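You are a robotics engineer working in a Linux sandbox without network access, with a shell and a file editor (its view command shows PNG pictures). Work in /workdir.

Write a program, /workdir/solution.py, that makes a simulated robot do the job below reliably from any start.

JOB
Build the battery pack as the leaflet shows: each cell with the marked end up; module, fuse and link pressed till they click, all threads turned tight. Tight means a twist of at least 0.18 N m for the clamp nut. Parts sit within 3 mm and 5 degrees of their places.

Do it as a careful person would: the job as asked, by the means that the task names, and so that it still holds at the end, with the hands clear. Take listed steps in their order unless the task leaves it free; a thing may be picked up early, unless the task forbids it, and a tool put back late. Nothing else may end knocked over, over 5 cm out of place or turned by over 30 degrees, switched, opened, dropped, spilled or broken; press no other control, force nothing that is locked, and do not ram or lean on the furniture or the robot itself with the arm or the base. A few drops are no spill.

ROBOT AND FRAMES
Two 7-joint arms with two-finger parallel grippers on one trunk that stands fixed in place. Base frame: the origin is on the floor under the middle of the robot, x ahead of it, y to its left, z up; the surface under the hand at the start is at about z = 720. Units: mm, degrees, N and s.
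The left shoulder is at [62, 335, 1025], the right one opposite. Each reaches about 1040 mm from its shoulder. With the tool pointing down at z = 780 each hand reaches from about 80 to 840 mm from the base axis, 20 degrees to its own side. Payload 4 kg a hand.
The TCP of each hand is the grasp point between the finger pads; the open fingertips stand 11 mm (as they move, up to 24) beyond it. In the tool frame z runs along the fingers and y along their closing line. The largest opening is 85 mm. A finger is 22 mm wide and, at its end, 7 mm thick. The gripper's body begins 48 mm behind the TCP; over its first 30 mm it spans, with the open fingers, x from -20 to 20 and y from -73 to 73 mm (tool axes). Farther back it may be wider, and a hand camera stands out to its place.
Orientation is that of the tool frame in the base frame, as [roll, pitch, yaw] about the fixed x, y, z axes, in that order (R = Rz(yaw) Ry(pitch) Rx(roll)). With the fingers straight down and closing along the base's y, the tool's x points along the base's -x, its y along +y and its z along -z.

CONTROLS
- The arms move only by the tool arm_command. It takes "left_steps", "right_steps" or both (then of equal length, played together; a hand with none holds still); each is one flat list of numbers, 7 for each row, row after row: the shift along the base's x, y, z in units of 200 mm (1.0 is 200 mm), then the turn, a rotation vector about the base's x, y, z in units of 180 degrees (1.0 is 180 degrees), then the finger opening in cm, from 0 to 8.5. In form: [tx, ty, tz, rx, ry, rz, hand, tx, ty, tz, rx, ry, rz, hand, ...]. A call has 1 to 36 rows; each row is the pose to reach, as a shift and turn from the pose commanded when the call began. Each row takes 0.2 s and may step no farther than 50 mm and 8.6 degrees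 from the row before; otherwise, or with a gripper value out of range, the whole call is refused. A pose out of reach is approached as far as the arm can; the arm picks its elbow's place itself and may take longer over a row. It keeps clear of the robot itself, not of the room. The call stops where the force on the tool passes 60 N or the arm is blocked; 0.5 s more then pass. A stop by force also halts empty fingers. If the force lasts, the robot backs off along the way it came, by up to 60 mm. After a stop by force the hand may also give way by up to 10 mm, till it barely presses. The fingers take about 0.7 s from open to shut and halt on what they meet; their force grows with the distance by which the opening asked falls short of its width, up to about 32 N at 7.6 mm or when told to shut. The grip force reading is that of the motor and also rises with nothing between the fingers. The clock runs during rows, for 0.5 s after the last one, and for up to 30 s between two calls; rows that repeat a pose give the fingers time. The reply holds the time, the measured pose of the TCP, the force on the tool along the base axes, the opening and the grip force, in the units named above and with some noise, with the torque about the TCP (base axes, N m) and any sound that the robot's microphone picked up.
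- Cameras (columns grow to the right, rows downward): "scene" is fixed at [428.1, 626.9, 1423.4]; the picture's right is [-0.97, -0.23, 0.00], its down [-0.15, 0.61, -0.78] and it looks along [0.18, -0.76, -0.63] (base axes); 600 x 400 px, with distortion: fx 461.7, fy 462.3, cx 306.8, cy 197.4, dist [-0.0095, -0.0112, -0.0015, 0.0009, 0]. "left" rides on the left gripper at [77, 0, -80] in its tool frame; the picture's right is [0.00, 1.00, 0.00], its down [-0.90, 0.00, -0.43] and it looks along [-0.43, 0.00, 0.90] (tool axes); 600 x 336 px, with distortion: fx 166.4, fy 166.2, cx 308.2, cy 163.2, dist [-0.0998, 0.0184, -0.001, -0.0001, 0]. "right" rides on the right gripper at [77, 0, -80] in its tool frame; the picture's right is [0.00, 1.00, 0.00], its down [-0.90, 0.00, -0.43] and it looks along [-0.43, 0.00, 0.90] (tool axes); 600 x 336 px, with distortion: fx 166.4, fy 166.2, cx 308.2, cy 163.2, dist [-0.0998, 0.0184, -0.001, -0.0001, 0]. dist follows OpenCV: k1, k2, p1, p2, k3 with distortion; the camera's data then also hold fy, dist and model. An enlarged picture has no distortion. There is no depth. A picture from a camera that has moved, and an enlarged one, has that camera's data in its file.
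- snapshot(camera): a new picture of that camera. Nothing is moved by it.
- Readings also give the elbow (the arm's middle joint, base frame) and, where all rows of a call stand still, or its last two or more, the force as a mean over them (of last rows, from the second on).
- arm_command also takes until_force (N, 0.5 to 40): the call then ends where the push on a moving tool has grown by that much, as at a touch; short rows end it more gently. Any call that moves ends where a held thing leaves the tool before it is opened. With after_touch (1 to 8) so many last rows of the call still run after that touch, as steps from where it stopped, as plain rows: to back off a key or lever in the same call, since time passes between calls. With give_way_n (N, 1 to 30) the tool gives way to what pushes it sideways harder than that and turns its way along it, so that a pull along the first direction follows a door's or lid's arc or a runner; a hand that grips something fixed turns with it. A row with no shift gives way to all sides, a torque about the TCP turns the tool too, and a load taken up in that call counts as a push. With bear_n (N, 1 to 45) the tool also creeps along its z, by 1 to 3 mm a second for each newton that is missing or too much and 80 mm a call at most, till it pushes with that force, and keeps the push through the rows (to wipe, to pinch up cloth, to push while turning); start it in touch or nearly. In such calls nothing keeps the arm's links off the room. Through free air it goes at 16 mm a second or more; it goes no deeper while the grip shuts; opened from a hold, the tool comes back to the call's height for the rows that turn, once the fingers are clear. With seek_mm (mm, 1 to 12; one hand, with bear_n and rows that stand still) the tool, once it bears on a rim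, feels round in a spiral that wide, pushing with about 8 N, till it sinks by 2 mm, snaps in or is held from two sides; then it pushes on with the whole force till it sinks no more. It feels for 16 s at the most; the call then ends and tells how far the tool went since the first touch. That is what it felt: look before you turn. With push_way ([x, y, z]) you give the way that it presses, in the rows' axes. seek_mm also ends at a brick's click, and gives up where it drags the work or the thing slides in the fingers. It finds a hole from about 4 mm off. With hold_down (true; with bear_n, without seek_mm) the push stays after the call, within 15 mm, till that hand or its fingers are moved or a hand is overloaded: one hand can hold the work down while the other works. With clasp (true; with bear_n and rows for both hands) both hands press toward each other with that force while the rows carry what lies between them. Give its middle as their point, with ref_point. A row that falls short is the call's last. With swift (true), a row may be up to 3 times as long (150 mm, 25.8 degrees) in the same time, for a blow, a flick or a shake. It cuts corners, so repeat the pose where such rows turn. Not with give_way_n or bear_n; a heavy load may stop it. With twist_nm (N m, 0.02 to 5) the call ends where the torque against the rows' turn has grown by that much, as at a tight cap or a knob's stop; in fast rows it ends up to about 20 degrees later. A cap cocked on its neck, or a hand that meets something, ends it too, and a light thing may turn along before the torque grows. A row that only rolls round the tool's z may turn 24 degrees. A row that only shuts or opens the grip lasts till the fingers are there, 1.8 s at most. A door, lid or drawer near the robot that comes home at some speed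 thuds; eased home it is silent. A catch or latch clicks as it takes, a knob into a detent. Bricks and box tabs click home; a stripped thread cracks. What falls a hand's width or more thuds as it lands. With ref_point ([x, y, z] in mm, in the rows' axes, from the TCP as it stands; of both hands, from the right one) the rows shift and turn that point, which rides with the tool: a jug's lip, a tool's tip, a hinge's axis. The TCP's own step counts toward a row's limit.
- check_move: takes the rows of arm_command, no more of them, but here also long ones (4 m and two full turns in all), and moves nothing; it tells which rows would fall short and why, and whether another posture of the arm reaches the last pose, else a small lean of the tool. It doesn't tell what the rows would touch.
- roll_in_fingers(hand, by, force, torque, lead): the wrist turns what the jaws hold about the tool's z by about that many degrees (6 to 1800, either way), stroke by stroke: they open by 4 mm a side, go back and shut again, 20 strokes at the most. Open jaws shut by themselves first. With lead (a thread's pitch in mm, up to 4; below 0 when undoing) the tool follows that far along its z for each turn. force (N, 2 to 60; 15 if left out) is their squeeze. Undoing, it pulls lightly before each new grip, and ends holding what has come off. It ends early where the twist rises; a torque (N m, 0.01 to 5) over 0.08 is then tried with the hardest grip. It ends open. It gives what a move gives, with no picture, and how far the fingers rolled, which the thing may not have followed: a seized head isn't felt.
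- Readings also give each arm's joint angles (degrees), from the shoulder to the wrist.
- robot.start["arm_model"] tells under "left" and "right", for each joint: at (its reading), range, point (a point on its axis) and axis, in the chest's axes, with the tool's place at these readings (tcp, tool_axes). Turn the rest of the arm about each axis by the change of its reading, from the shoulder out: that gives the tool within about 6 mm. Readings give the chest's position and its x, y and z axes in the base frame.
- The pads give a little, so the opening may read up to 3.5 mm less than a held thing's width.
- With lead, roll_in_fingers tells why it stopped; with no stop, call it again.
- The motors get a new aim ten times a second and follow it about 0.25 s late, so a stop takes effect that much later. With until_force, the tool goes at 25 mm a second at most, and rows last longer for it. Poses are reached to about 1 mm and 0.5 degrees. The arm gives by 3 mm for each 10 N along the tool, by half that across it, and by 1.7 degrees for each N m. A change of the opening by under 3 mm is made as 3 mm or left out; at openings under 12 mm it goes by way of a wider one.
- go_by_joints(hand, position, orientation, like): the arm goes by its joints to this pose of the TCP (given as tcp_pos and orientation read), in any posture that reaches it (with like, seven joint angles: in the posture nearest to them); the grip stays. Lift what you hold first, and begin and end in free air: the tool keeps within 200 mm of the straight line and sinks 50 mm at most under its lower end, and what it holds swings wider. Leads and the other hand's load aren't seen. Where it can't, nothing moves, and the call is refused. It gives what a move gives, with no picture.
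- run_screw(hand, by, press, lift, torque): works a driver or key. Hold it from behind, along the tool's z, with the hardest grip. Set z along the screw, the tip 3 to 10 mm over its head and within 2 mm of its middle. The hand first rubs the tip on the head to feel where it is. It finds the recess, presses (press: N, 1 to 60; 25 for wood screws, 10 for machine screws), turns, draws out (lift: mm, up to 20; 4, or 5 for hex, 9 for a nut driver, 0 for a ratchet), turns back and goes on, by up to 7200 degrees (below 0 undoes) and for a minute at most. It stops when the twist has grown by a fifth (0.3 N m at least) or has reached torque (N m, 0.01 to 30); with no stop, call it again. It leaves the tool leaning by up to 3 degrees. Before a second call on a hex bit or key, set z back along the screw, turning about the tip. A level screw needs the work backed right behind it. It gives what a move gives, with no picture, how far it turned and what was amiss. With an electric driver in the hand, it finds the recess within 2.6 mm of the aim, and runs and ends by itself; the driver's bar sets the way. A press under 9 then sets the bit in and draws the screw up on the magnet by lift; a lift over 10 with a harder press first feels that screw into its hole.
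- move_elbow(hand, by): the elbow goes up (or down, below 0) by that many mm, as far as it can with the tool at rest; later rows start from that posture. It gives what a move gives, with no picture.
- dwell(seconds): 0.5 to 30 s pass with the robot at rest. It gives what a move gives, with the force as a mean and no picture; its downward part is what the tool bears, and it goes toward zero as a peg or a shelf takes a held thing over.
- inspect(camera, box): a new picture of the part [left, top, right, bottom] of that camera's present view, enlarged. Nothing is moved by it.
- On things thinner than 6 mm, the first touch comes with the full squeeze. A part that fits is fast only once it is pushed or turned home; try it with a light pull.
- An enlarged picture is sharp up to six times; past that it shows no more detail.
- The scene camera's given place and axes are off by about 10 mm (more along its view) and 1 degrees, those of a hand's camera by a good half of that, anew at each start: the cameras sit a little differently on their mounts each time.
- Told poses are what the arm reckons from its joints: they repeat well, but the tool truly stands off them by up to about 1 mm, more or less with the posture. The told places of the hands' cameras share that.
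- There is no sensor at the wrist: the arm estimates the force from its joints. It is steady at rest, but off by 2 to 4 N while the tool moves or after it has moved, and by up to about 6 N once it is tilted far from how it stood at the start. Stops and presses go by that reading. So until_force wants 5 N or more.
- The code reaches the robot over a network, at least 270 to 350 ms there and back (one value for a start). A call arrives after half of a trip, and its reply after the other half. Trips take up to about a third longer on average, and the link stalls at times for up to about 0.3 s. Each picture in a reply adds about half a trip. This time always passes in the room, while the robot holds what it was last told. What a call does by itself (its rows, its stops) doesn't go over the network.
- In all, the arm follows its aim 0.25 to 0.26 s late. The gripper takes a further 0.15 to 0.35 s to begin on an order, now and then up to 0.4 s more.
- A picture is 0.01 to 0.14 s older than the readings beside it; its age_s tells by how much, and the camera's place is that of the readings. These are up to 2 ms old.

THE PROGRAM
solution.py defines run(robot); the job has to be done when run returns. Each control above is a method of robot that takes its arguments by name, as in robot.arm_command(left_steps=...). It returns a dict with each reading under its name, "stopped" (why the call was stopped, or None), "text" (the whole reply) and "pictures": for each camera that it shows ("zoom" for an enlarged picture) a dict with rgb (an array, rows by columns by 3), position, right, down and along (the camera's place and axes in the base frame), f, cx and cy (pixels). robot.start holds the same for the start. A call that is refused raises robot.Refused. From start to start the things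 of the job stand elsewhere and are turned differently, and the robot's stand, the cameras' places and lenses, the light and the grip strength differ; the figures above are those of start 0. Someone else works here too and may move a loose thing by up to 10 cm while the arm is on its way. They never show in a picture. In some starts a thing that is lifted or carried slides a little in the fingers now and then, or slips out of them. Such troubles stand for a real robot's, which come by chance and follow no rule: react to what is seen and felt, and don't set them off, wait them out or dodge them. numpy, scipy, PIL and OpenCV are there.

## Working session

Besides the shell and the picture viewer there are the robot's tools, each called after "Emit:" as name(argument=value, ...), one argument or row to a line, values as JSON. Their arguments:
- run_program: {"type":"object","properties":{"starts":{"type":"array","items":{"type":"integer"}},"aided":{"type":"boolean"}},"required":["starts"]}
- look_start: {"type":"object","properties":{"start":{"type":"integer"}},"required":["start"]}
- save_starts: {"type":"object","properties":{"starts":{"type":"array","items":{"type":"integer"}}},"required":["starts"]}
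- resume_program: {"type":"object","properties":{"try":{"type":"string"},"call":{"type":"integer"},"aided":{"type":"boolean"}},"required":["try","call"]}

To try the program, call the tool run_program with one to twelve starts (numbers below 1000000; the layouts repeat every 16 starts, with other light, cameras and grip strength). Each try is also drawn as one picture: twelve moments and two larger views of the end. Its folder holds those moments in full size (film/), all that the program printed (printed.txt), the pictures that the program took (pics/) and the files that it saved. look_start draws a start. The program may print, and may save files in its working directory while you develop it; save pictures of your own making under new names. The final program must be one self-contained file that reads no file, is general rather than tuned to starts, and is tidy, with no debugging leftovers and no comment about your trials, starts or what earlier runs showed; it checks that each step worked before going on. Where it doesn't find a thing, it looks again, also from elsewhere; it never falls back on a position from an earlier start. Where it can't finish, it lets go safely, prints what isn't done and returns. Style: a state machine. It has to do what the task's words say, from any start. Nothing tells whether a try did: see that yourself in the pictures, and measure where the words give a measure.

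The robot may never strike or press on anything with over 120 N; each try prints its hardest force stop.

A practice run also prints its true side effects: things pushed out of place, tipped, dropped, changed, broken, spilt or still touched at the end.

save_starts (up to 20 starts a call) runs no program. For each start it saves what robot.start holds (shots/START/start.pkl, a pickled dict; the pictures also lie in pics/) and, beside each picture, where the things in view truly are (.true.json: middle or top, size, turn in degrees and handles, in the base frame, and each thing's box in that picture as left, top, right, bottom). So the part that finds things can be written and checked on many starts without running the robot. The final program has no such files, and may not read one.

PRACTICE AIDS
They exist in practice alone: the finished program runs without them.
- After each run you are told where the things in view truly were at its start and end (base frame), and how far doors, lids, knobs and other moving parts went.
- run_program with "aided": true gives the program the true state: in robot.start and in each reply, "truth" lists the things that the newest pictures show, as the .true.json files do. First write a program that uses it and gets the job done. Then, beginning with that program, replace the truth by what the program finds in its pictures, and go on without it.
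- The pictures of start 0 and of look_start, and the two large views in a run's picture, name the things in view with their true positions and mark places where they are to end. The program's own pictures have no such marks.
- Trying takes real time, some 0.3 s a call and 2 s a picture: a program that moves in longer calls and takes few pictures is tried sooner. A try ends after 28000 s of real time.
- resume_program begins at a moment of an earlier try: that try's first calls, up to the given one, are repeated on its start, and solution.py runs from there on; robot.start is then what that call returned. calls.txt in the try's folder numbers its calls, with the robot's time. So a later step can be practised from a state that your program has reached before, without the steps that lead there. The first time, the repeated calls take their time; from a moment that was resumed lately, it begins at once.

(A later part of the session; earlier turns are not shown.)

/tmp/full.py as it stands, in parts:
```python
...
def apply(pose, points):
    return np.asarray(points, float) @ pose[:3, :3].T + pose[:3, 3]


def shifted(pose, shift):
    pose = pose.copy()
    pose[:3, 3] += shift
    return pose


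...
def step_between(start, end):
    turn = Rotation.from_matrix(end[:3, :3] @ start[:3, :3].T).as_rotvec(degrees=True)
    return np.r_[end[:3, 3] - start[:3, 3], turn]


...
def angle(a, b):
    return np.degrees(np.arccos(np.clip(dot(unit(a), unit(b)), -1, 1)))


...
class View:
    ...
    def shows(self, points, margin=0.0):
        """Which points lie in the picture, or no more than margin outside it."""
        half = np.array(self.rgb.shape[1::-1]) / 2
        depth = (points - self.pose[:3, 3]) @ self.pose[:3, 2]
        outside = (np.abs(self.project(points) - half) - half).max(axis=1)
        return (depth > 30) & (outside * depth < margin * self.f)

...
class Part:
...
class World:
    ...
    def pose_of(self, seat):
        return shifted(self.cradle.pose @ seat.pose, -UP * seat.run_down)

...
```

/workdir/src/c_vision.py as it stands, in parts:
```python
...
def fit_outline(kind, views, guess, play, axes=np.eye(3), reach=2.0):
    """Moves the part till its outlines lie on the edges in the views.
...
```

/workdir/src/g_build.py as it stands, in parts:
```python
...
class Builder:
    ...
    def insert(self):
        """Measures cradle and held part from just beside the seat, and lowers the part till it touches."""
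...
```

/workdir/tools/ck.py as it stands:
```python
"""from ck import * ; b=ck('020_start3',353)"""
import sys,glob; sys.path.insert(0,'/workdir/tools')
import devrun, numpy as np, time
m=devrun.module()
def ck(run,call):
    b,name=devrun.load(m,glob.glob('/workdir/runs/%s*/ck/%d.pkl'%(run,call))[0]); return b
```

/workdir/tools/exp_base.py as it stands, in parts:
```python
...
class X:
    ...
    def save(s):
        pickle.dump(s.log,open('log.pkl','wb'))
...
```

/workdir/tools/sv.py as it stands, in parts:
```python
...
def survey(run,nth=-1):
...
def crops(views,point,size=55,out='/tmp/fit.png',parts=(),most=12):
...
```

```bash
cd /workdir; for f in runs/0[345]*/log.txt; do awk -v f=$f '/^CHECK_SEAT/{c=1;next} /^[A-Z_]+ #/{c=0} c&&/fit .*(clamp|strip)/{print f, $0}' $f; done | cut -c1-220 | head -30; echo; grep -h "stands_at \(clamp\|contact\)" runs/054*/log.txt | cut -c1-200; sed -n 1,138p src/c_zbench.py | grep -n "def find_loose" -A32
```

```text
  fit 411_o20 stands_at clamp step [ 0.75 -0.76 -0.24 -0.03  0.    0.19] [0.93] err [ 0.31 -1.23  0.74] tilt 0.4/0
  fit 439_o22 stands_at contact strip step [ 1.12 -0.18  0.24 -0.   -0.   -0.07] [0.86] err [ 0.55  0.52 -0.21] tilt 0.3/0
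  fit 446_o30 stands_at clamp step [-0.43 -0.4   0.97 -0.01  0.    0.05] [0.77] err [ 0.1  -1.79  1.36] tilt 0.2/0
  fit 475_o34 stands_at contact strip step [ 0.92 -0.27  0.16  0.    0.02 -0.25] [0.93] err [-0.09 -1.28 -0.25] tilt 0.1/0
  fit 344_o29 stands_at clamp step [-0.24 -0.7   0.64 -0.01  0.    0.13] [0.73] err [-0.76 -1.49  0.97] tilt 0.4/0
  fit 458_o33 stands_at contact strip step [-0.41  0.22 -0.59  0.01  0.01 -0.11] [0.94] err [ 0.63 -0.49  0.22] tilt 0.2/0
  fit 438_o29 stands_at clamp step [-0.68 -1.13  0.56 -0.   -0.   -0.12] [0.81] err [-0.43 -0.45  0.96] tilt 0.1/0
  fit 459_o31 stands_at contact strip step [-0.86 -0.56 -0.01 -0.   -0.   -0.05] [0.84] err [ 0.32  0.35 -0.43] tilt 0.3/0
  fit 320_o26 stands_at clamp step [-0.6  -1.27  0.61 -0.01  0.    0.18] [0.76] err [ 0.63 -1.24  0.67] tilt 0.4/0
  fit 349_o30 stands_at contact strip step [-1.27  1.08 -0.23  0.01 -0.   -0.1 ] [0.82] err [0.47 1.06 0.04] tilt 0.1/0
  fit 411_o24 stands_at clamp step [ 0.36 -0.74  0.38 -0.01  0.    0.32] [0.83] err [ 0.58 -0.07  1.14] tilt 0.0/0
  fit 456_o31 stands_at contact strip step [-0.39  0.34 -0.42  0.02 -0.   -0.39] [0.86] err [ 4.82  0.53 -2.84] tilt 1.0/3
  fit 321_o22 stands_at clamp step [-0.62 -0.9  -0.28 -0.02 -0.    0.12] [0.95] err [-0.05 -0.96  0.64] tilt 0.2/0
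  fit 349_o24 stands_at contact strip step [-0.98 -0.71 -0.03 -0.02 -0.   -0.08] [0.92] err [ 0.61 -0.65 -0.02] tilt 0.2/0
  fit 325_o24 stands_at clamp step [ 0.13 -0.67 -0.11 -0.04 -0.   -0.1 ] [0.83] err [ 0.34 -4.89  0.4 ] tilt 0.6/0
  fit 353_o28 stands_at contact strip step [-0.59 -0.05 -0.04 -0.   -0.    0.1 ] [0.97] err [0.42 0.08 0.03] tilt 0.1/0
  fit 326_o24 stands_at clamp step [-0.93  0.45  0.61  0.03  0.   -0.05] [0.84] err [-2.11  2.16  0.07] tilt 0.6/0
  fit 354_o28 stands_at contact strip step [-0.15 -0.11  0.35  0.    0.01  0.13] [0.92] err [-0.83 -2.29 -1.11] tilt 0.3/0
  fit 347_o25 stands_at clamp step [-0.46 -1.06  0.84 -0.01 -0.    0.07] [0.82] err [ 0.02 -0.15  0.57] tilt 0.0/0
  fit 370_o27 stands_at contact strip step [-0.5  -0.15  0.5   0.01  0.01  0.11] [0.92] err [ 0.49  0.79 -0.34] tilt 0.2/0
  fit 570_o27 stands_at clamp step [-0.34 -1.1   0.72 -0.01  0.    0.09] [0.76] err [ 0.   -0.34  0.64] tilt 0.0/0
  fit 599_o29 stands_at contact strip step [-1.35 -0.14  0.48  0.   -0.   -0.18] [0.97] err [-1.5   0.08 -0.15] tilt 0.0/0
  fit 487_o28 stands_at clamp step [-0.85 -0.73 -0.26 -0.03  0.    0.19] [0.93] err [-0.93 -1.61  0.4 ] tilt 0.1/0
  fit 519_o30 stands_at contact strip step [-4.   -0.26  1.19 -0.   -0.    0.11] [0.97] err [-1.69  0.07 -0.13] tilt 0.6/0
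130:def find_loose(kind, views, area, rests, known, most):
131-    """The likeliest parts of a kind that lie in one of these rests and clear of the known ones, with scores."""
132-    found = []
133-    for _, guess in search(kind, views, area, rests, most, skyline(known, area)):
134-        pose, score, share = fit_part(kind, views, guess, resting_play(kind, guess), reach=12 if kind.long else 5)
135-        oddness = abs(pose[2, 2] ** 2 - np.cos(np.radians(kind.rests[0][0])) ** 2)
136-        if score > 0.28 and share > 0.1 and pose[2, 3] > TABLE + skyline(known, pose[None, :2, 3], 3)[0] - 2:
137-            found.append((score + share - 0.2 * oddness, Part(kind, pose)))
138-    return found
```

```bash
cd /workdir; cat tools/sv.py; for s in 553 544 556 546 548; do grep -c '^SURVEY' runs/054_start$s/log.txt; done; grep '^SURVEY\|^PRINT' runs/054_start553/log.txt | head -12 | cut -c1-150
```

```text
"""survey(RUN, nth) -> (builder after it, views); reconstructs the wide views of a survey from pics"""
import re,json,os
from ck import *
from PIL import Image
def survey(run,nth=-1):
    d=glob.glob('/workdir/runs/%s*'%run)[0]; L=open(d+'/log.txt').read().split('\n')
    marks=[(l.split()[0],int(re.search(r'#(\d+)',l)[1])) for l in L if re.match(r'[A-Z_]+ #',l)]
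    spans=[(a[1],b[1]) for a,b in zip(marks,marks[1:]) if a[0]=='SURVEY' and b[0]=='CHOOSE']; lo,hi=spans[nth]
    hand={int(x[1]):x[2] for x in (re.match(r'  #(\d+) t\d+ ([lr])',l) for l in L) if x}
    calls=[int(l.split()[0]) for l in open(d+'/calls.txt') if l.split()[-1]=='inspect']
    pics=sorted(glob.glob(d+'/pics/*_zoom.json'),key=lambda f:int(os.path.basename(f).split('_')[0]))
    b=devrun.load(m,d+'/ck/%d.pkl'%hi)[0]; views=[]
    for c,f in zip(calls,pics):
        if lo<c<=hi:
            p=json.load(open(f))
            if p['f']>230: continue
            p['rgb']=np.array(Image.open(f[:-4]+'png').convert('RGB')); h=hand[max(k for k in hand if k<c)]
            views.append(m.View(p,b.hands[h=='r'].camera,85))
    return b,views
def crops(views,point,size=55,out='/tmp/fit.png',parts=(),most=12):
    import cv2
    T=[]
    for v in sorted(views,key=lambda v:np.linalg.norm(v.pose[:3,3]-point)):
        if v.shows(np.array([point],float))[0] and len(T)<most:
            c=v.project(np.array(point,float)); s=size*v.f/((point-v.pose[:3,3])@v.pose[:3,2]); k=110/s
            im=cv2.warpAffine(v.rgb,np.array([[k,0,110-k*c[0]],[0,k,110-k*c[1]]]),(220,220),flags=cv2.INTER_CUBIC)
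            for p in parts:
                for so in p.kind.solids[:3]:
                    cv2.polylines(im,[cv2.convexHull(((v.project(m.apply(p.pose,so.corners))-c)*k+110).astype(np.int32))],True,(255,0,255),1)
            T.append(im)
    T+=[np.zeros((220,220,3),np.uint8)]*(-len(T)%6)
    return np.vstack([np.hstack(T[i:i+6]) for i in range(0,len(T),6)])
def top(centre,half,clouds,polys=(),px=440):
    """top view (x up, y left): clouds=[(points,colour or None for height)], polys=[points]"""
    import cv2
    im=np.full((px,px,3),255,np.uint8); k=px/2/half
    f=lambda p:np.c_[px/2-k*(p[:,1]-centre[1]),px/2-k*(p[:,0]-centre[0])].astype(np.int32)
    for pts,col in clouds:
        pts=pts[np.abs(pts[:,:2]-centre[:2]).max(1)<half]; pts=pts[np.argsort(pts[:,2])]
        for q,z in zip(f(pts),pts[:,2]): cv2.circle(im,tuple(map(int,q)),2,col or tuple(map(int,cv2.applyColorMap(np.uint8([[np.clip((z-720)*5,0,255)]]),cv2.COLORMAP_JET)[0,0,::-1])),-1)
    for p in polys: cv2.polylines(im,[cv2.convexHull(f(p))],True,(0,0,0),1)
    return im
10
10
8
3
4
SURVEY #2 t5
PRINT Setback in fetch: the left arm was held up: stopped in row 5 (left hand): the held thing left the tool; the commanded pose is now the measured o
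SURVEY #171 t294
PRINT Setback in work_in: the contact strip stopped 6.8 mm over its seat
PRINT Setback in tighten: the left nut does not get tight
SURVEY #595 t1346
PRINT Setback in tighten: the left nut does not get tight
SURVEY #690 t1514
PRINT Setback in tighten: the left nut does not get tight
SURVEY #785 t1673
PRINT Setback in tighten: the left nut does not get tight
SURVEY #880 t1840
```

```bash
cd /workdir; cat > /tmp/s9.py <<'EOF'
import sys; sys.path.insert(0,'/workdir/tools')
from sv import *
from numpy.linalg import norm
for run,nth in [('054_start553',2),('054_start553',3),('054_start544',-1),('054_start556',-1),('054_start546',-1),('054_start548',-1)]:
    b,views=survey(run,nth); w=b.world; seat=w.seats[9]
    pose=m.shifted(w.pose_of(seat),m.UP*1.5)
    near=[v for v in views if v.shows(pose[None,:3,3])[0] and norm(v.pose[:3,3]-pose[:3,3])<230]
    print(run,seat.filled,len(near),[ (v.pose[:3,3]-pose[:3,3]).round().tolist() for v in near])
    fr=[v for v in near if v.pose[0,3]<pose[0,3]-30][:1]; ba=[v for v in near if v.pose[0,3]>pose[0,3]+10][:1]
    for vs in (fr,ba,fr+ba):
        if not vs: continue
        f,s=m.fit_outline(m.STRIP,vs,pose,[1.5,1.5,1,.1,.1,1.5]); f2,s2=m.fit_outline(m.STRIP,vs,pose,[3,3,5,2,8,1],reach=4)
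        print('   ',len(vs),round(s,2),m.step_between(pose,f).round(1),'| free',round(s2,2),m.step_between(pose,f2).round(1))
EOF
python3 /tmp/s9.py 2>&1 | cut -c1-260
```

```text
054_start553 True 8 [[-162.0, 15.0, 159.0], [-124.0, 0.0, 148.0], [-57.0, -16.0, 178.0], [-114.0, 22.0, 193.0], [-156.0, -55.0, 154.0], [-126.0, 1.0, 145.0], [-60.0, 28.0, 172.0], [-113.0, -4.0, 185.0]]
    1 0.68 [-0.6  1.1 -0.6  0.   0.   0. ] | free 0.69 [-0.9  1.1 -0.3  0.4  1.   0.3]
    1 0.68 [-0.6  1.1 -0.6  0.   0.   0. ] | free 0.69 [-0.9  1.1 -0.3  0.4  1.   0.3]
054_start553 True 8 [[-150.0, 58.0, 158.0], [-125.0, 0.0, 149.0], [-57.0, -17.0, 178.0], [-115.0, 22.0, 193.0], [-144.0, -12.0, 155.0], [-126.0, 1.0, 144.0], [-60.0, 27.0, 172.0], [-113.0, -3.0, 185.0]]
    1 0.72 [ 0.   0.5 -0.8  0.   0.  -0.1] | free 0.73 [ 0.5  0.4 -1.4  0.3  0.9  0.1]
    1 0.72 [ 0.   0.5 -0.8  0.   0.  -0.1] | free 0.73 [ 0.5  0.4 -1.4  0.3  0.9  0.1]
054_start544 True 8 [[-136.0, 97.0, 147.0], [-120.0, 3.0, 137.0], [-59.0, -18.0, 168.0], [-110.0, 16.0, 183.0], [-129.0, 23.0, 153.0], [-129.0, 0.0, 143.0], [-62.0, 30.0, 171.0], [-108.0, -4.0, 184.0]]
    1 0.7 [-0.9 -0.2 -1.5  0.   0.   0. ] | free 0.7 [-0.6 -0.4 -1.8  0.2  1.5  0.1]
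    1 0.7 [-0.9 -0.2 -1.5  0.   0.   0. ] | free 0.7 [-0.6 -0.4 -1.8  0.2  1.5  0.1]
054_start556 True 8 [[-100.0, 74.0, 156.0], [-125.0, 1.0, 146.0], [-60.0, -21.0, 172.0], [-113.0, 13.0, 185.0], [-104.0, 2.0, 161.0], [-126.0, -1.0, 151.0], [-60.0, 20.0, 178.0], [-117.0, -11.0, 190.0]]
    1 0.77 [-1.2 -0.2 -0.5  0.   0.   0. ] | free 0.77 [-0.9 -0.4 -0.9  0.3 -0.1  0.3]
    1 0.77 [-1.2 -0.2 -0.5  0.   0.   0. ] | free 0.77 [-0.9 -0.4 -0.9  0.3 -0.1  0.3]
054_start546 True 8 [[-152.0, 25.0, 149.0], [-122.0, 0.0, 139.0], [-60.0, -20.0, 164.0], [-114.0, 11.0, 177.0], [-159.0, -55.0, 147.0], [-123.0, 2.0, 136.0], [-58.0, 24.0, 165.0], [-111.0, -12.0, 179.0]]
    1 0.72 [-1.2  0.1 -1.4  0.   0.   0.1] | free 0.73 [-2.2  0.3 -0.5  0.1  2.3  0.1]
    1 0.72 [-1.2  0.1 -1.4  0.   0.   0.1] | free 0.73 [-2.2  0.3 -0.5  0.1  2.3  0.1]
054_start548 True 8 [[-149.0, 58.0, 147.0], [-124.0, 2.0, 137.0], [-62.0, -20.0, 165.0], [-112.0, 13.0, 180.0], [-146.0, -21.0, 152.0], [-125.0, -2.0, 142.0], [-62.0, 24.0, 169.0], [-114.0, -5.0, 181.0]]
    1 0.71 [-0.6 -0.1 -0.7  0.   0.  -0.1] | free 0.7 [-1.6  0.4  0.3  0.2  1.5  0. ]
    1 0.71 [-0.6 -0.1 -0.7  0.   0.  -0.1] | free 0.7 [-1.6  0.4  0.3  0.2  1.5  0. ]
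```

```bash
cd /workdir; sed -i 's/fr=\[v for v in near.*/fr=near[1:2]; ba=near[2:3]/; s/print(run,seat.filled,len(near).*/print(run)/' /tmp/s9.py; python3 /tmp/s9.py 2>&1 | cut -c1-260
```

```text
054_start553
    1 0.7 [-0.6 -0.2 -1.3 -0.   0.  -0. ] | free 0.73 [-0.7  0.  -1.1 -0.3  1.5 -0.4]
    1 0.46 [-0.2 -0.2 -0.8  0.   0.  -0.3] | free 0.45 [-0.9 -0.3  2.   0.3  7.  -0.5]
    2 0.58 [-0.2 -0.2 -1.7  0.   0.   0. ] | free 0.59 [-0.1 -0.1 -1.9  0.1  1.3 -0.1]
054_start553
    1 0.7 [-0.5  0.1 -1.3 -0.   0.  -0. ] | free 0.74 [-0.5  0.3 -1.3 -0.3  1.4 -0.4]
    1 0.43 [-0.2  0.1 -0.9  0.   0.  -0.3] | free 0.43 [-0.7  0.1  1.5  0.4  6.9 -0.4]
    2 0.57 [-0.2  0.1 -1.7  0.   0.  -0. ] | free 0.58 [ 0.   0.2 -1.9 -0.   1.4 -0.2]
054_start544
    1 0.69 [-0.8  0.1 -1.4  0.   0.   0.1] | free 0.74 [-2.3 -0.2  0.2  0.4  2.5  0.2]
    1 0.49 [-0.8 -0.2 -1.   0.   0.  -0.1] | free 0.47 [-1.7 -0.4  1.6  0.   6.2 -0.2]
    2 0.62 [-0.6 -0.1 -1.8  0.   0.   0. ] | free 0.61 [-0.7 -0.2 -1.7  0.2  1.9  0. ]
054_start556
    1 0.72 [-1.5 -0.3 -0.9  0.   0.   0. ] | free 0.73 [-1.8 -0.3 -0.4  0.1  1.   0. ]
    1 0.44 [-0.6 -1.3 -0.6  0.   0.  -0.2] | free 0.46 [-0.6 -1.3 -0.7  0.2  1.2 -0.1]
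    2 0.56 [-0.2 -1.  -2.2 -0.   0.  -0.1] | free 0.57 [ 0.  -1.  -2.5 -0.2  0.2 -0.2]
054_start546
    1 0.68 [-0.9 -0.3 -1.5 -0.   0.  -0.1] | free 0.7 [-2.1  0.1 -0.1  0.1  2.7 -0. ]
    1 0.41 [-0.7 -0.3 -1.5  0.   0.  -0.2] | free 0.4 [-0.6 -0.3 -1.9  0.4  2.7 -0. ]
    2 0.55 [-0.5 -0.4 -2.   0.   0.  -0.1] | free 0.56 [-0.7 -0.4 -1.7  0.   2.2 -0.1]
054_start548
    1 0.69 [-0.7 -0.1 -0.7  0.   0.  -0.2] | free 0.72 [-2.1 -0.3  0.9  0.3  2.   0. ]
    1 0.42 [-0.1 -0.5 -1.1  0.   0.  -0.3] | free 0.41 [-0.1 -0.5 -1.2  0.3  2.5 -0.1]
    2 0.56 [-0.2 -0.5 -1.3  0.   0.  -0.2] | free 0.56 [-0.3 -0.4 -1.2  0.2  1.2 -0.1]
```

```bash
cd /workdir; grep -n "^[A-Z_]* #\|^PRINT\|  truth" runs/054_start553/log.txt | sed -n '/#4[0-9][0-9] /,$p' | head -50 | cut -c1-260; cat > /tmp/s10.py <<'EOF'
import sys; sys.path.insert(0,'/workdir/tools')
from sv import *
b,views=survey('054_start553',2); w=b.world
p=w.pose_of(w.seats[9]); 
im=np.vstack([crops(views,m.apply(p,(0,y,0)),size=40,parts=[m.Part(m.STRIP,p)],most=6) for y in (107,-107)])
Image.fromarray(im).save('/tmp/fit.png')
EOF
python3 /tmp/s10.py
```

```text
357:WORK_IN #406 t765
360:RELEASE #408 t768
364:CHOOSE #411 t772
365:EXAMINE #411 t772
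369:CHOOSE #417 t784
370:PRY #417 t784
371:FETCH #417 t784 contact strip>contact strip [502.49 -37.84 733.33] l+30/6:0.1 l+30/-4:0.3
379:INSERT #426 t805
389:WORK_IN #435 t818
394:PRINT Setback in work_in: the contact strip stopped 6.8 mm over its seat
395:  truth [('cradle', [691, -10, 765], 0), ('cell', [708, -48, 764], 179), ('cell', [703, -95, 764], 179), ('cell', [714, 24, 765], 1), ('cell', [716, 48, 765], 179), ('cell', [706, -71, 764], 1), ('cell', [712, 0, 764], 179), ('cell', [710, -24, 764], 1), (
396:RECOVER #439 t846
400:INSERT #442 t850
410:WORK_IN #451 t861
413:RELEASE #453 t867
417:CHOOSE #456 t872
418:EXAMINE #456 t872
423:CHOOSE #464 t888
424:EXAMINE #464 t888
428:CHOOSE #470 t902
429:FETCH #470 t902 nut>right nut [ 615.51 -182.47  729.7 ] r+0/-164:0.0 r+0/-124:0.3
436:INSERT #477 t915
446:WORK_IN #486 t929
449:SCREW_ON #488 t932
454:RELEASE #492 t1061
458:CHOOSE #495 t1065
459:EXAMINE #495 t1065
464:CHOOSE #502 t1084
465:EXAMINE #502 t1084
469:CHOOSE #508 t1098
470:EXAMINE #508 t1098
474:CHOOSE #514 t1111
475:DRAW_CRADLE #514 t1111 cradle>[672.29   8.68] [692.29  -1.32 731.29] r+15/-5:0.1 r+15/-5:0.0
487:CHOOSE #528 t1137
488:FETCH #528 t1137 nut>[568.62  37.  ] [ 545.91 -282.47  729.7 ] r+15/105:0.0 r+15/-15:0.0
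496:SET_DOWN #536 t1157
504:CHOOSE #544 t1176
505:FETCH #544 t1176 nut>left nut [568.62  37.   729.7 ] l+0/150:0.0 l+0/128:0.3
513:INSERT #553 t1196
521:WORK_IN #562 t1210
524:SCREW_ON #564 t1215
527:RELEASE #566 t1238
531:CHOOSE #569 t1242
532:TIGHTEN #569 t1242
546:PRINT Setback in tighten: the left nut does not get tight
547:  truth [('cradle', [674, 7, 765], 0), ('cell', [690, -31, 764], 180), ('cell', [684, -79, 764], 180), ('cell', [699, 40, 764], 0), ('cell', [702, 64, 764], 180), ('cell', [687, -55, 764], 0), ('cell', [696, 17, 764], 180), ('cell', [693, -8, 764], 0), ('c
548:RECOVER #585 t1321
557:UNFOLD #593 t1334
560:SURVEY #595 t1346
585:CHOOSE #662 t1436
```

View /tmp/fit.png

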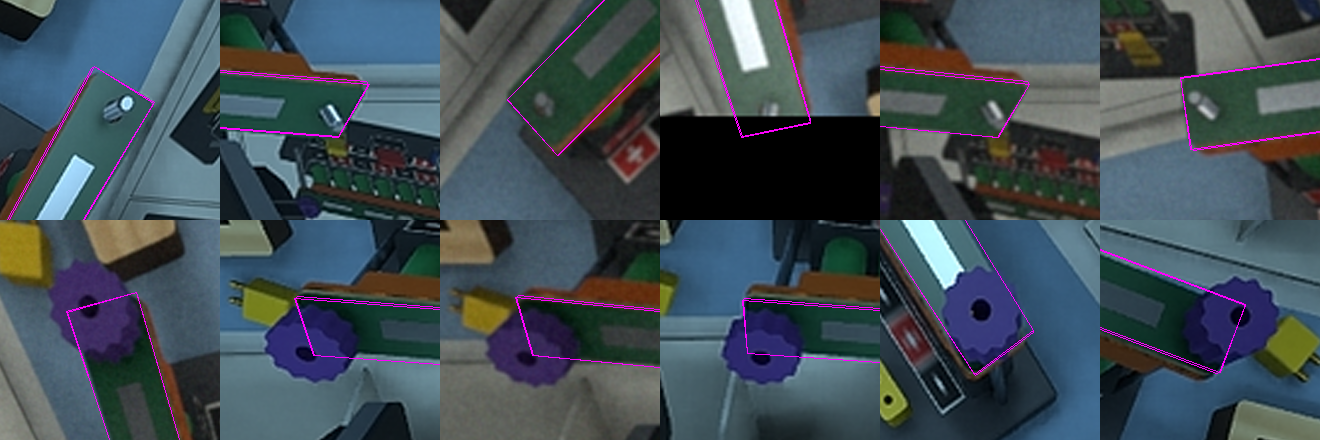

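```bash
cd /workdir; sed -n '/INSERT #902/,$p' runs/054_start549/log.txt | grep "^[A-Z]\|fit " | cut -c1-200; echo; for f in runs/0[345]*/log.txt; do awk -v f=$f '/^[A-Z_]+ #/{c=$1} /fit .*stands_at (link|fuse|nut|guard)/&&c=="CHECK_SEAT"{print substr(f,6,12), $0}' $f; done | cut -c1-170 | tail -40
```

```text
INSERT #902 t2130
  fit 906_o49 check_hold link step [ 1.41 -0.01  0.7  -0.   -0.02 -0.  ] [0.72] err [ 0.49 -1.46 -3.88] tilt 0.2/0
  fit 906_o50 check_hold link step [ 1.85 -0.01  0.3  -0.   -0.   -0.  ] [0.72] err [ 0.52 -1.46 -3.29] tilt 0.2/0
  fit 906_o51 check_hold link step [ 1.78 -0.01  0.27 -0.   -0.55 -0.  ] [0.72] err [ 0.4  -1.46 -3.32] tilt 0.7/0
WORK_IN #911 t2147
PRESS #913 t2153
  fit 917_o52 check_hold link step [ 0.23 -0.    0.07  0.   -0.   -0.  ] [0.92] err [ 0.07 -1.38 -4.5 ] tilt 0.9/1
RELEASE #917 t2161
  fit 920_o53 stands_at link step [-4.07  1.24 -0.57  0.01 -0.57  0.44] [0.92] err [72.26 -7.74 28.2 ] tilt 1.5/90
CHOOSE #920 t2166
PRESS_HOME #920 t2166
PRINT Setback in press_home: the fingertips did not come down where they should
RECOVER #929 t2189
UNFOLD #936 t2200
SURVEY #938 t2213
CHOOSE #1005 t2307
PRESS_HOME #1005 t2307
CHECK_SEAT #1017 t2338
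  fit 1023_o54 stands_at link step [-2.83 -1.4   0.4  -3.72  0.31  0.13] [0.57] err [73.97 -8.62 25.43] tilt 3.7/90
CHOOSE #1023 t2352
PRESS_HOME #1023 t2352
PRINT Setback in press_home: the fingertips did not come down where they should
RECOVER #1030 t2368
UNFOLD #1037 t2379
SURVEY #1039 t2384
CHOOSE #1106 t2478
PRESS_HOME #1106 t2478
CHOOSE #1118 t2510
FINISH #1118 t2510
PRINT The battery pack is built.
END t2518 []

041_start434   fit 467_o32 stands_at nut step [0. 0. 0. 0. 0. 0.] [0.] err [-3.48  1.41 -1.13] tilt 0.0/21
041_start434   fit 579_o36 stands_at nut step [0. 0. 0. 0. 0. 0.] [0.] err [  1.38 -34.1   88.8 ] tilt 0.0/0
041_start443   fit 471_o30 stands_at nut step [0. 0. 0. 0. 0. 0.] [0.] err [35.25  3.2  76.89] tilt 0.0/180
041_start443   fit 554_o32 stands_at nut step [0. 0. 0. 0. 0. 0.] [0.] err [39.41  5.6  77.64] tilt 0.0/180
041_start443   fit 637_o34 stands_at nut step [0. 0. 0. 0. 0. 0.] [0.] err [39.37  5.68 77.38] tilt 0.0/180
041_start443   fit 720_o36 stands_at nut step [0. 0. 0. 0. 0. 0.] [0.] err [39.57  5.68 77.47] tilt 0.0/180
041_start443   fit 803_o38 stands_at nut step [0. 0. 0. 0. 0. 0.] [0.] err [39.42  5.73 77.25] tilt 0.0/180
041_start443   fit 886_o40 stands_at nut step [0. 0. 0. 0. 0. 0.] [0.] err [39.23  5.62 77.51] tilt 0.0/180
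041_start443   fit 969_o42 stands_at nut step [0. 0. 0. 0. 0. 0.] [0.] err [39.38  5.6  77.35] tilt 0.0/180
048_start465   fit 664_o42 stands_at guard module step [0. 0. 0. 0. 0. 0.] [0.] err [29.65  0.12 13.79] tilt 0.0/172
048_start469   fit 800_o53 stands_at fuse step [-2.25 -0.92 -0.65 -3.24 -0.17  2.74] [0.17] err [-17.36   1.24   8.19] tilt 3.2/50
048_start472   fit 476_o35 stands_at nut step [0. 0. 0. 0. 0. 0.] [0.] err [57.08 -6.25 77.88] tilt 0.0/180
054_start544   fit 681_o39 stands_at fuse step [ 2.17  3.36  0.58 -0.89  0.45 -0.12] [0.16] err [ 52.14 -10.77  22.54] tilt 1.0/90
054_start544   fit 901_o48 stands_at fuse step [ 1.68 -0.15  0.52  0.16  0.32 -0.1 ] [0.11] err [45.79 -2.32 22.63] tilt 0.4/103
054_start544   fit 1113_o57 stands_at fuse step [ 7.42 -1.17 -0.11 -1.49 -5.21 -0.47] [0.41] err [-5.34 -0.34  7.94] tilt 5.4/114
054_start549   fit 1023_o54 stands_at link step [-2.83 -1.4   0.4  -3.72  0.31  0.13] [0.57] err [73.97 -8.62 25.43] tilt 3.7/90
054_start556   fit 613_o47 stands_at fuse step [-1.09 -0.    0.04 -0.62  0.41 -0.04] [0.] err [21.38 -0.68 20.42] tilt 0.7/114
054_start762   fit 763_o43 stands_at fuse step [ 0.85 -0.12  1.44 -0.43  1.03  0.27] [0.91] err [-0.91  0.22 -0.84] tilt 1.1/1
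```

```bash
cd /workdir; cat > /tmp/s11.py <<'EOF'
import sys; sys.path.insert(0,'/workdir/tools')
from sv import *
from numpy.linalg import norm
for run,nth in [('054_start553',2),('054_start544',-1),('054_start556',-1),('054_start546',-1),('054_start548',-1)]:
    b,views=survey(run,nth); w=b.world
    for seat in w.seats[10:]:
        rd=seat.run_down; seat.run_down=min(rd,5.2)
        pose=m.shifted(w.pose_of(seat),m.UP*min(seat.mouth/2,2))
        near=[v for v in views if v.shows(pose[None,:3,3])[0] and norm(v.pose[:3,3]-pose[:3,3])<280]
        near.sort(key=lambda v:m.angle(v.pose[:3,3]-pose[:3,3],m.UP)); vs=[near[0],near[len(near)*2//3]]
        k=seat.kind
        f,s=m.fit_outline(k,vs,pose,[1.5,1.5,1,2,2,1.5]); f2,s2=m.fit_outline(k,vs,pose,[3,3,5,8,8,4],reach=4)
        print(run[-3:],seat.name,seat.filled,round(rd,1),round(s,2),m.step_between(pose,f).round(1),'| free',round(s2,2),m.step_between(pose,f2).round(1))
EOF
python3 /tmp/s11.py 2>&1 | cut -c1-260
```

```text
553 right nut True 4.3 0.8 [-1.3  0.3 -0.4 -0.4 -0.6  0.1] | free 0.78 [-1.3  0.3 -0.4 -0.7 -1.2  0.6]
553 left nut True 1.5 0.0 [0. 0. 0. 0. 0. 0.] | free 0.0 [0. 0. 0. 0. 0. 0.]
553 guard module False 0.0 0.0 [0. 0. 0. 0. 0. 0.] | free 0.0 [0. 0. 0. 0. 0. 0.]
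553 fuse False 0.0 0.0 [ 1.   0.1  0.2 -0.4  0.2  0. ] | free 0.0 [0.6 0.2 1.3 0.  0.4 0.1]
553 link False 0.0 0.54 [-0.5  3.3 -1.1 -1.   5.5 -0.9] | free 0.51 [ -0.5  -0.1 -17.    6.4   7.7  -1.6]
544 right nut True 6.2 0.88 [-1.3  0.9 -0.5  0.5 -0.3  0. ] | free 0.89 [-1.4  0.9 -0.5  1.5 -1.4 -0.4]
544 left nut True 6.1 0.88 [ 0.3 -0.  -1.3 -0.2  0.1  0.1] | free 0.88 [ 0.5 -0.3 -1.8 -3.   0.7  0.6]
544 guard module True 0.0 0.73 [-1.8  0.3  1.8  0.4 -0.7 -0.2] | free 0.71 [-1.8  0.3  2.2  0.6 -1.3 -0.1]
544 fuse False 0.0 0.0 [ 0.1 -0.8  0.1  0.3  0.2  0. ] | free 0.34 [ 16.1  -5.9 -12.9   2.9  -9.6  -0.9]
544 link False 0.0 0.54 [ 0.2 -1.2  0.8 -4.8 -1.7 -1.1] | free 0.65 [ -1.4   1.1 -14.8  -6.1  -2.7  -3. ]
556 right nut True 6.0 0.94 [-0.1 -0.6 -0.9  0.6 -0.4 -0.2] | free 0.93 [ 0.1 -0.7 -1.2  1.6 -1.9  0.5]
556 left nut True 6.1 0.83 [-0.  -0.6 -1.7 -0.3 -0.1 -0.2] | free 0.84 [ 0.1 -0.6 -2.  -2.4 -3.2 -0. ]
556 guard module True 0.0 0.66 [-0.3 -0.8  0.   0.6 -0.   0. ] | free 0.67 [-0.3 -0.9  0.1  0.8 -0.   0.1]
556 fuse False 0.0 0.0 [ 1.   0.6  0.3 -0.2  0.3 -0.2] | free 0.19 [ 5.9 -3.2  8.8 -1.2  4.7 -1.1]
556 link False 0.0 0.54 [ 2.4 -3.6 -0.1 -1.8  0.7 -1. ] | free 0.7 [ -0.    0.1 -17.6  -3.9  -2.1  -1.9]
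546 right nut True 6.0 0.9 [ 0.3 -0.1 -2.   0.5 -0.2 -0.3] | free 0.89 [ 0.3 -0.2 -2.1  2.  -1.7 -0.9]
546 left nut True 6.0 0.95 [-0.2  0.1 -1.3 -0.7 -0.7 -0.1] | free 0.95 [-0.3  0.2 -1.3 -2.9 -2.9  0.5]
546 guard module True 0.0 0.76 [ 0.3 -0.2 -0.7  0.4 -1.6  0.2] | free 0.76 [ 0.4 -0.1 -1.1  0.6 -2.4  0.2]
546 fuse True 0.0 0.87 [-0.5 -0.1  0.3  0.1  2.3 -0. ] | free 0.88 [-0.5 -0.   0.6  2.3  2.8  0.3]
546 link False 0.0 0.56 [-1.3  3.1 -1.4 -0.5  4.4 -0.9] | free 0.49 [ -0.5   0.2 -17.4  13.    5.2  -3.9]
548 right nut True 5.9 0.79 [-0.1  0.4 -1.7  0.7  0.  -0. ] | free 0.83 [-0.1  0.4 -1.9  2.3 -0.9  0. ]
548 left nut True 6.1 0.89 [-0.5  0.1 -1.2  0.2 -0.   0.1] | free 0.86 [-0.4  0.1 -1.3  1.7  1.   1.2]
548 guard module True 0.0 0.74 [-0.4  0.2 -0.7  0.3 -0.5 -0.3] | free 0.75 [-0.3  0.3 -1.3  0.3 -0.9 -0.1]
548 fuse True 0.0 0.87 [-0.1 -0.5 -0.8 -0.   1.6 -0.5] | free 0.89 [-0.1 -0.7 -1.4 -2.5  2.2 -0.5]
548 link False 0.0 0.58 [-1.   3.8 -0.2 -1.7  3.5 -1.6] | free 0.61 [ -0.3  -0.  -18.2   7.8   2.5  -6.3]
```

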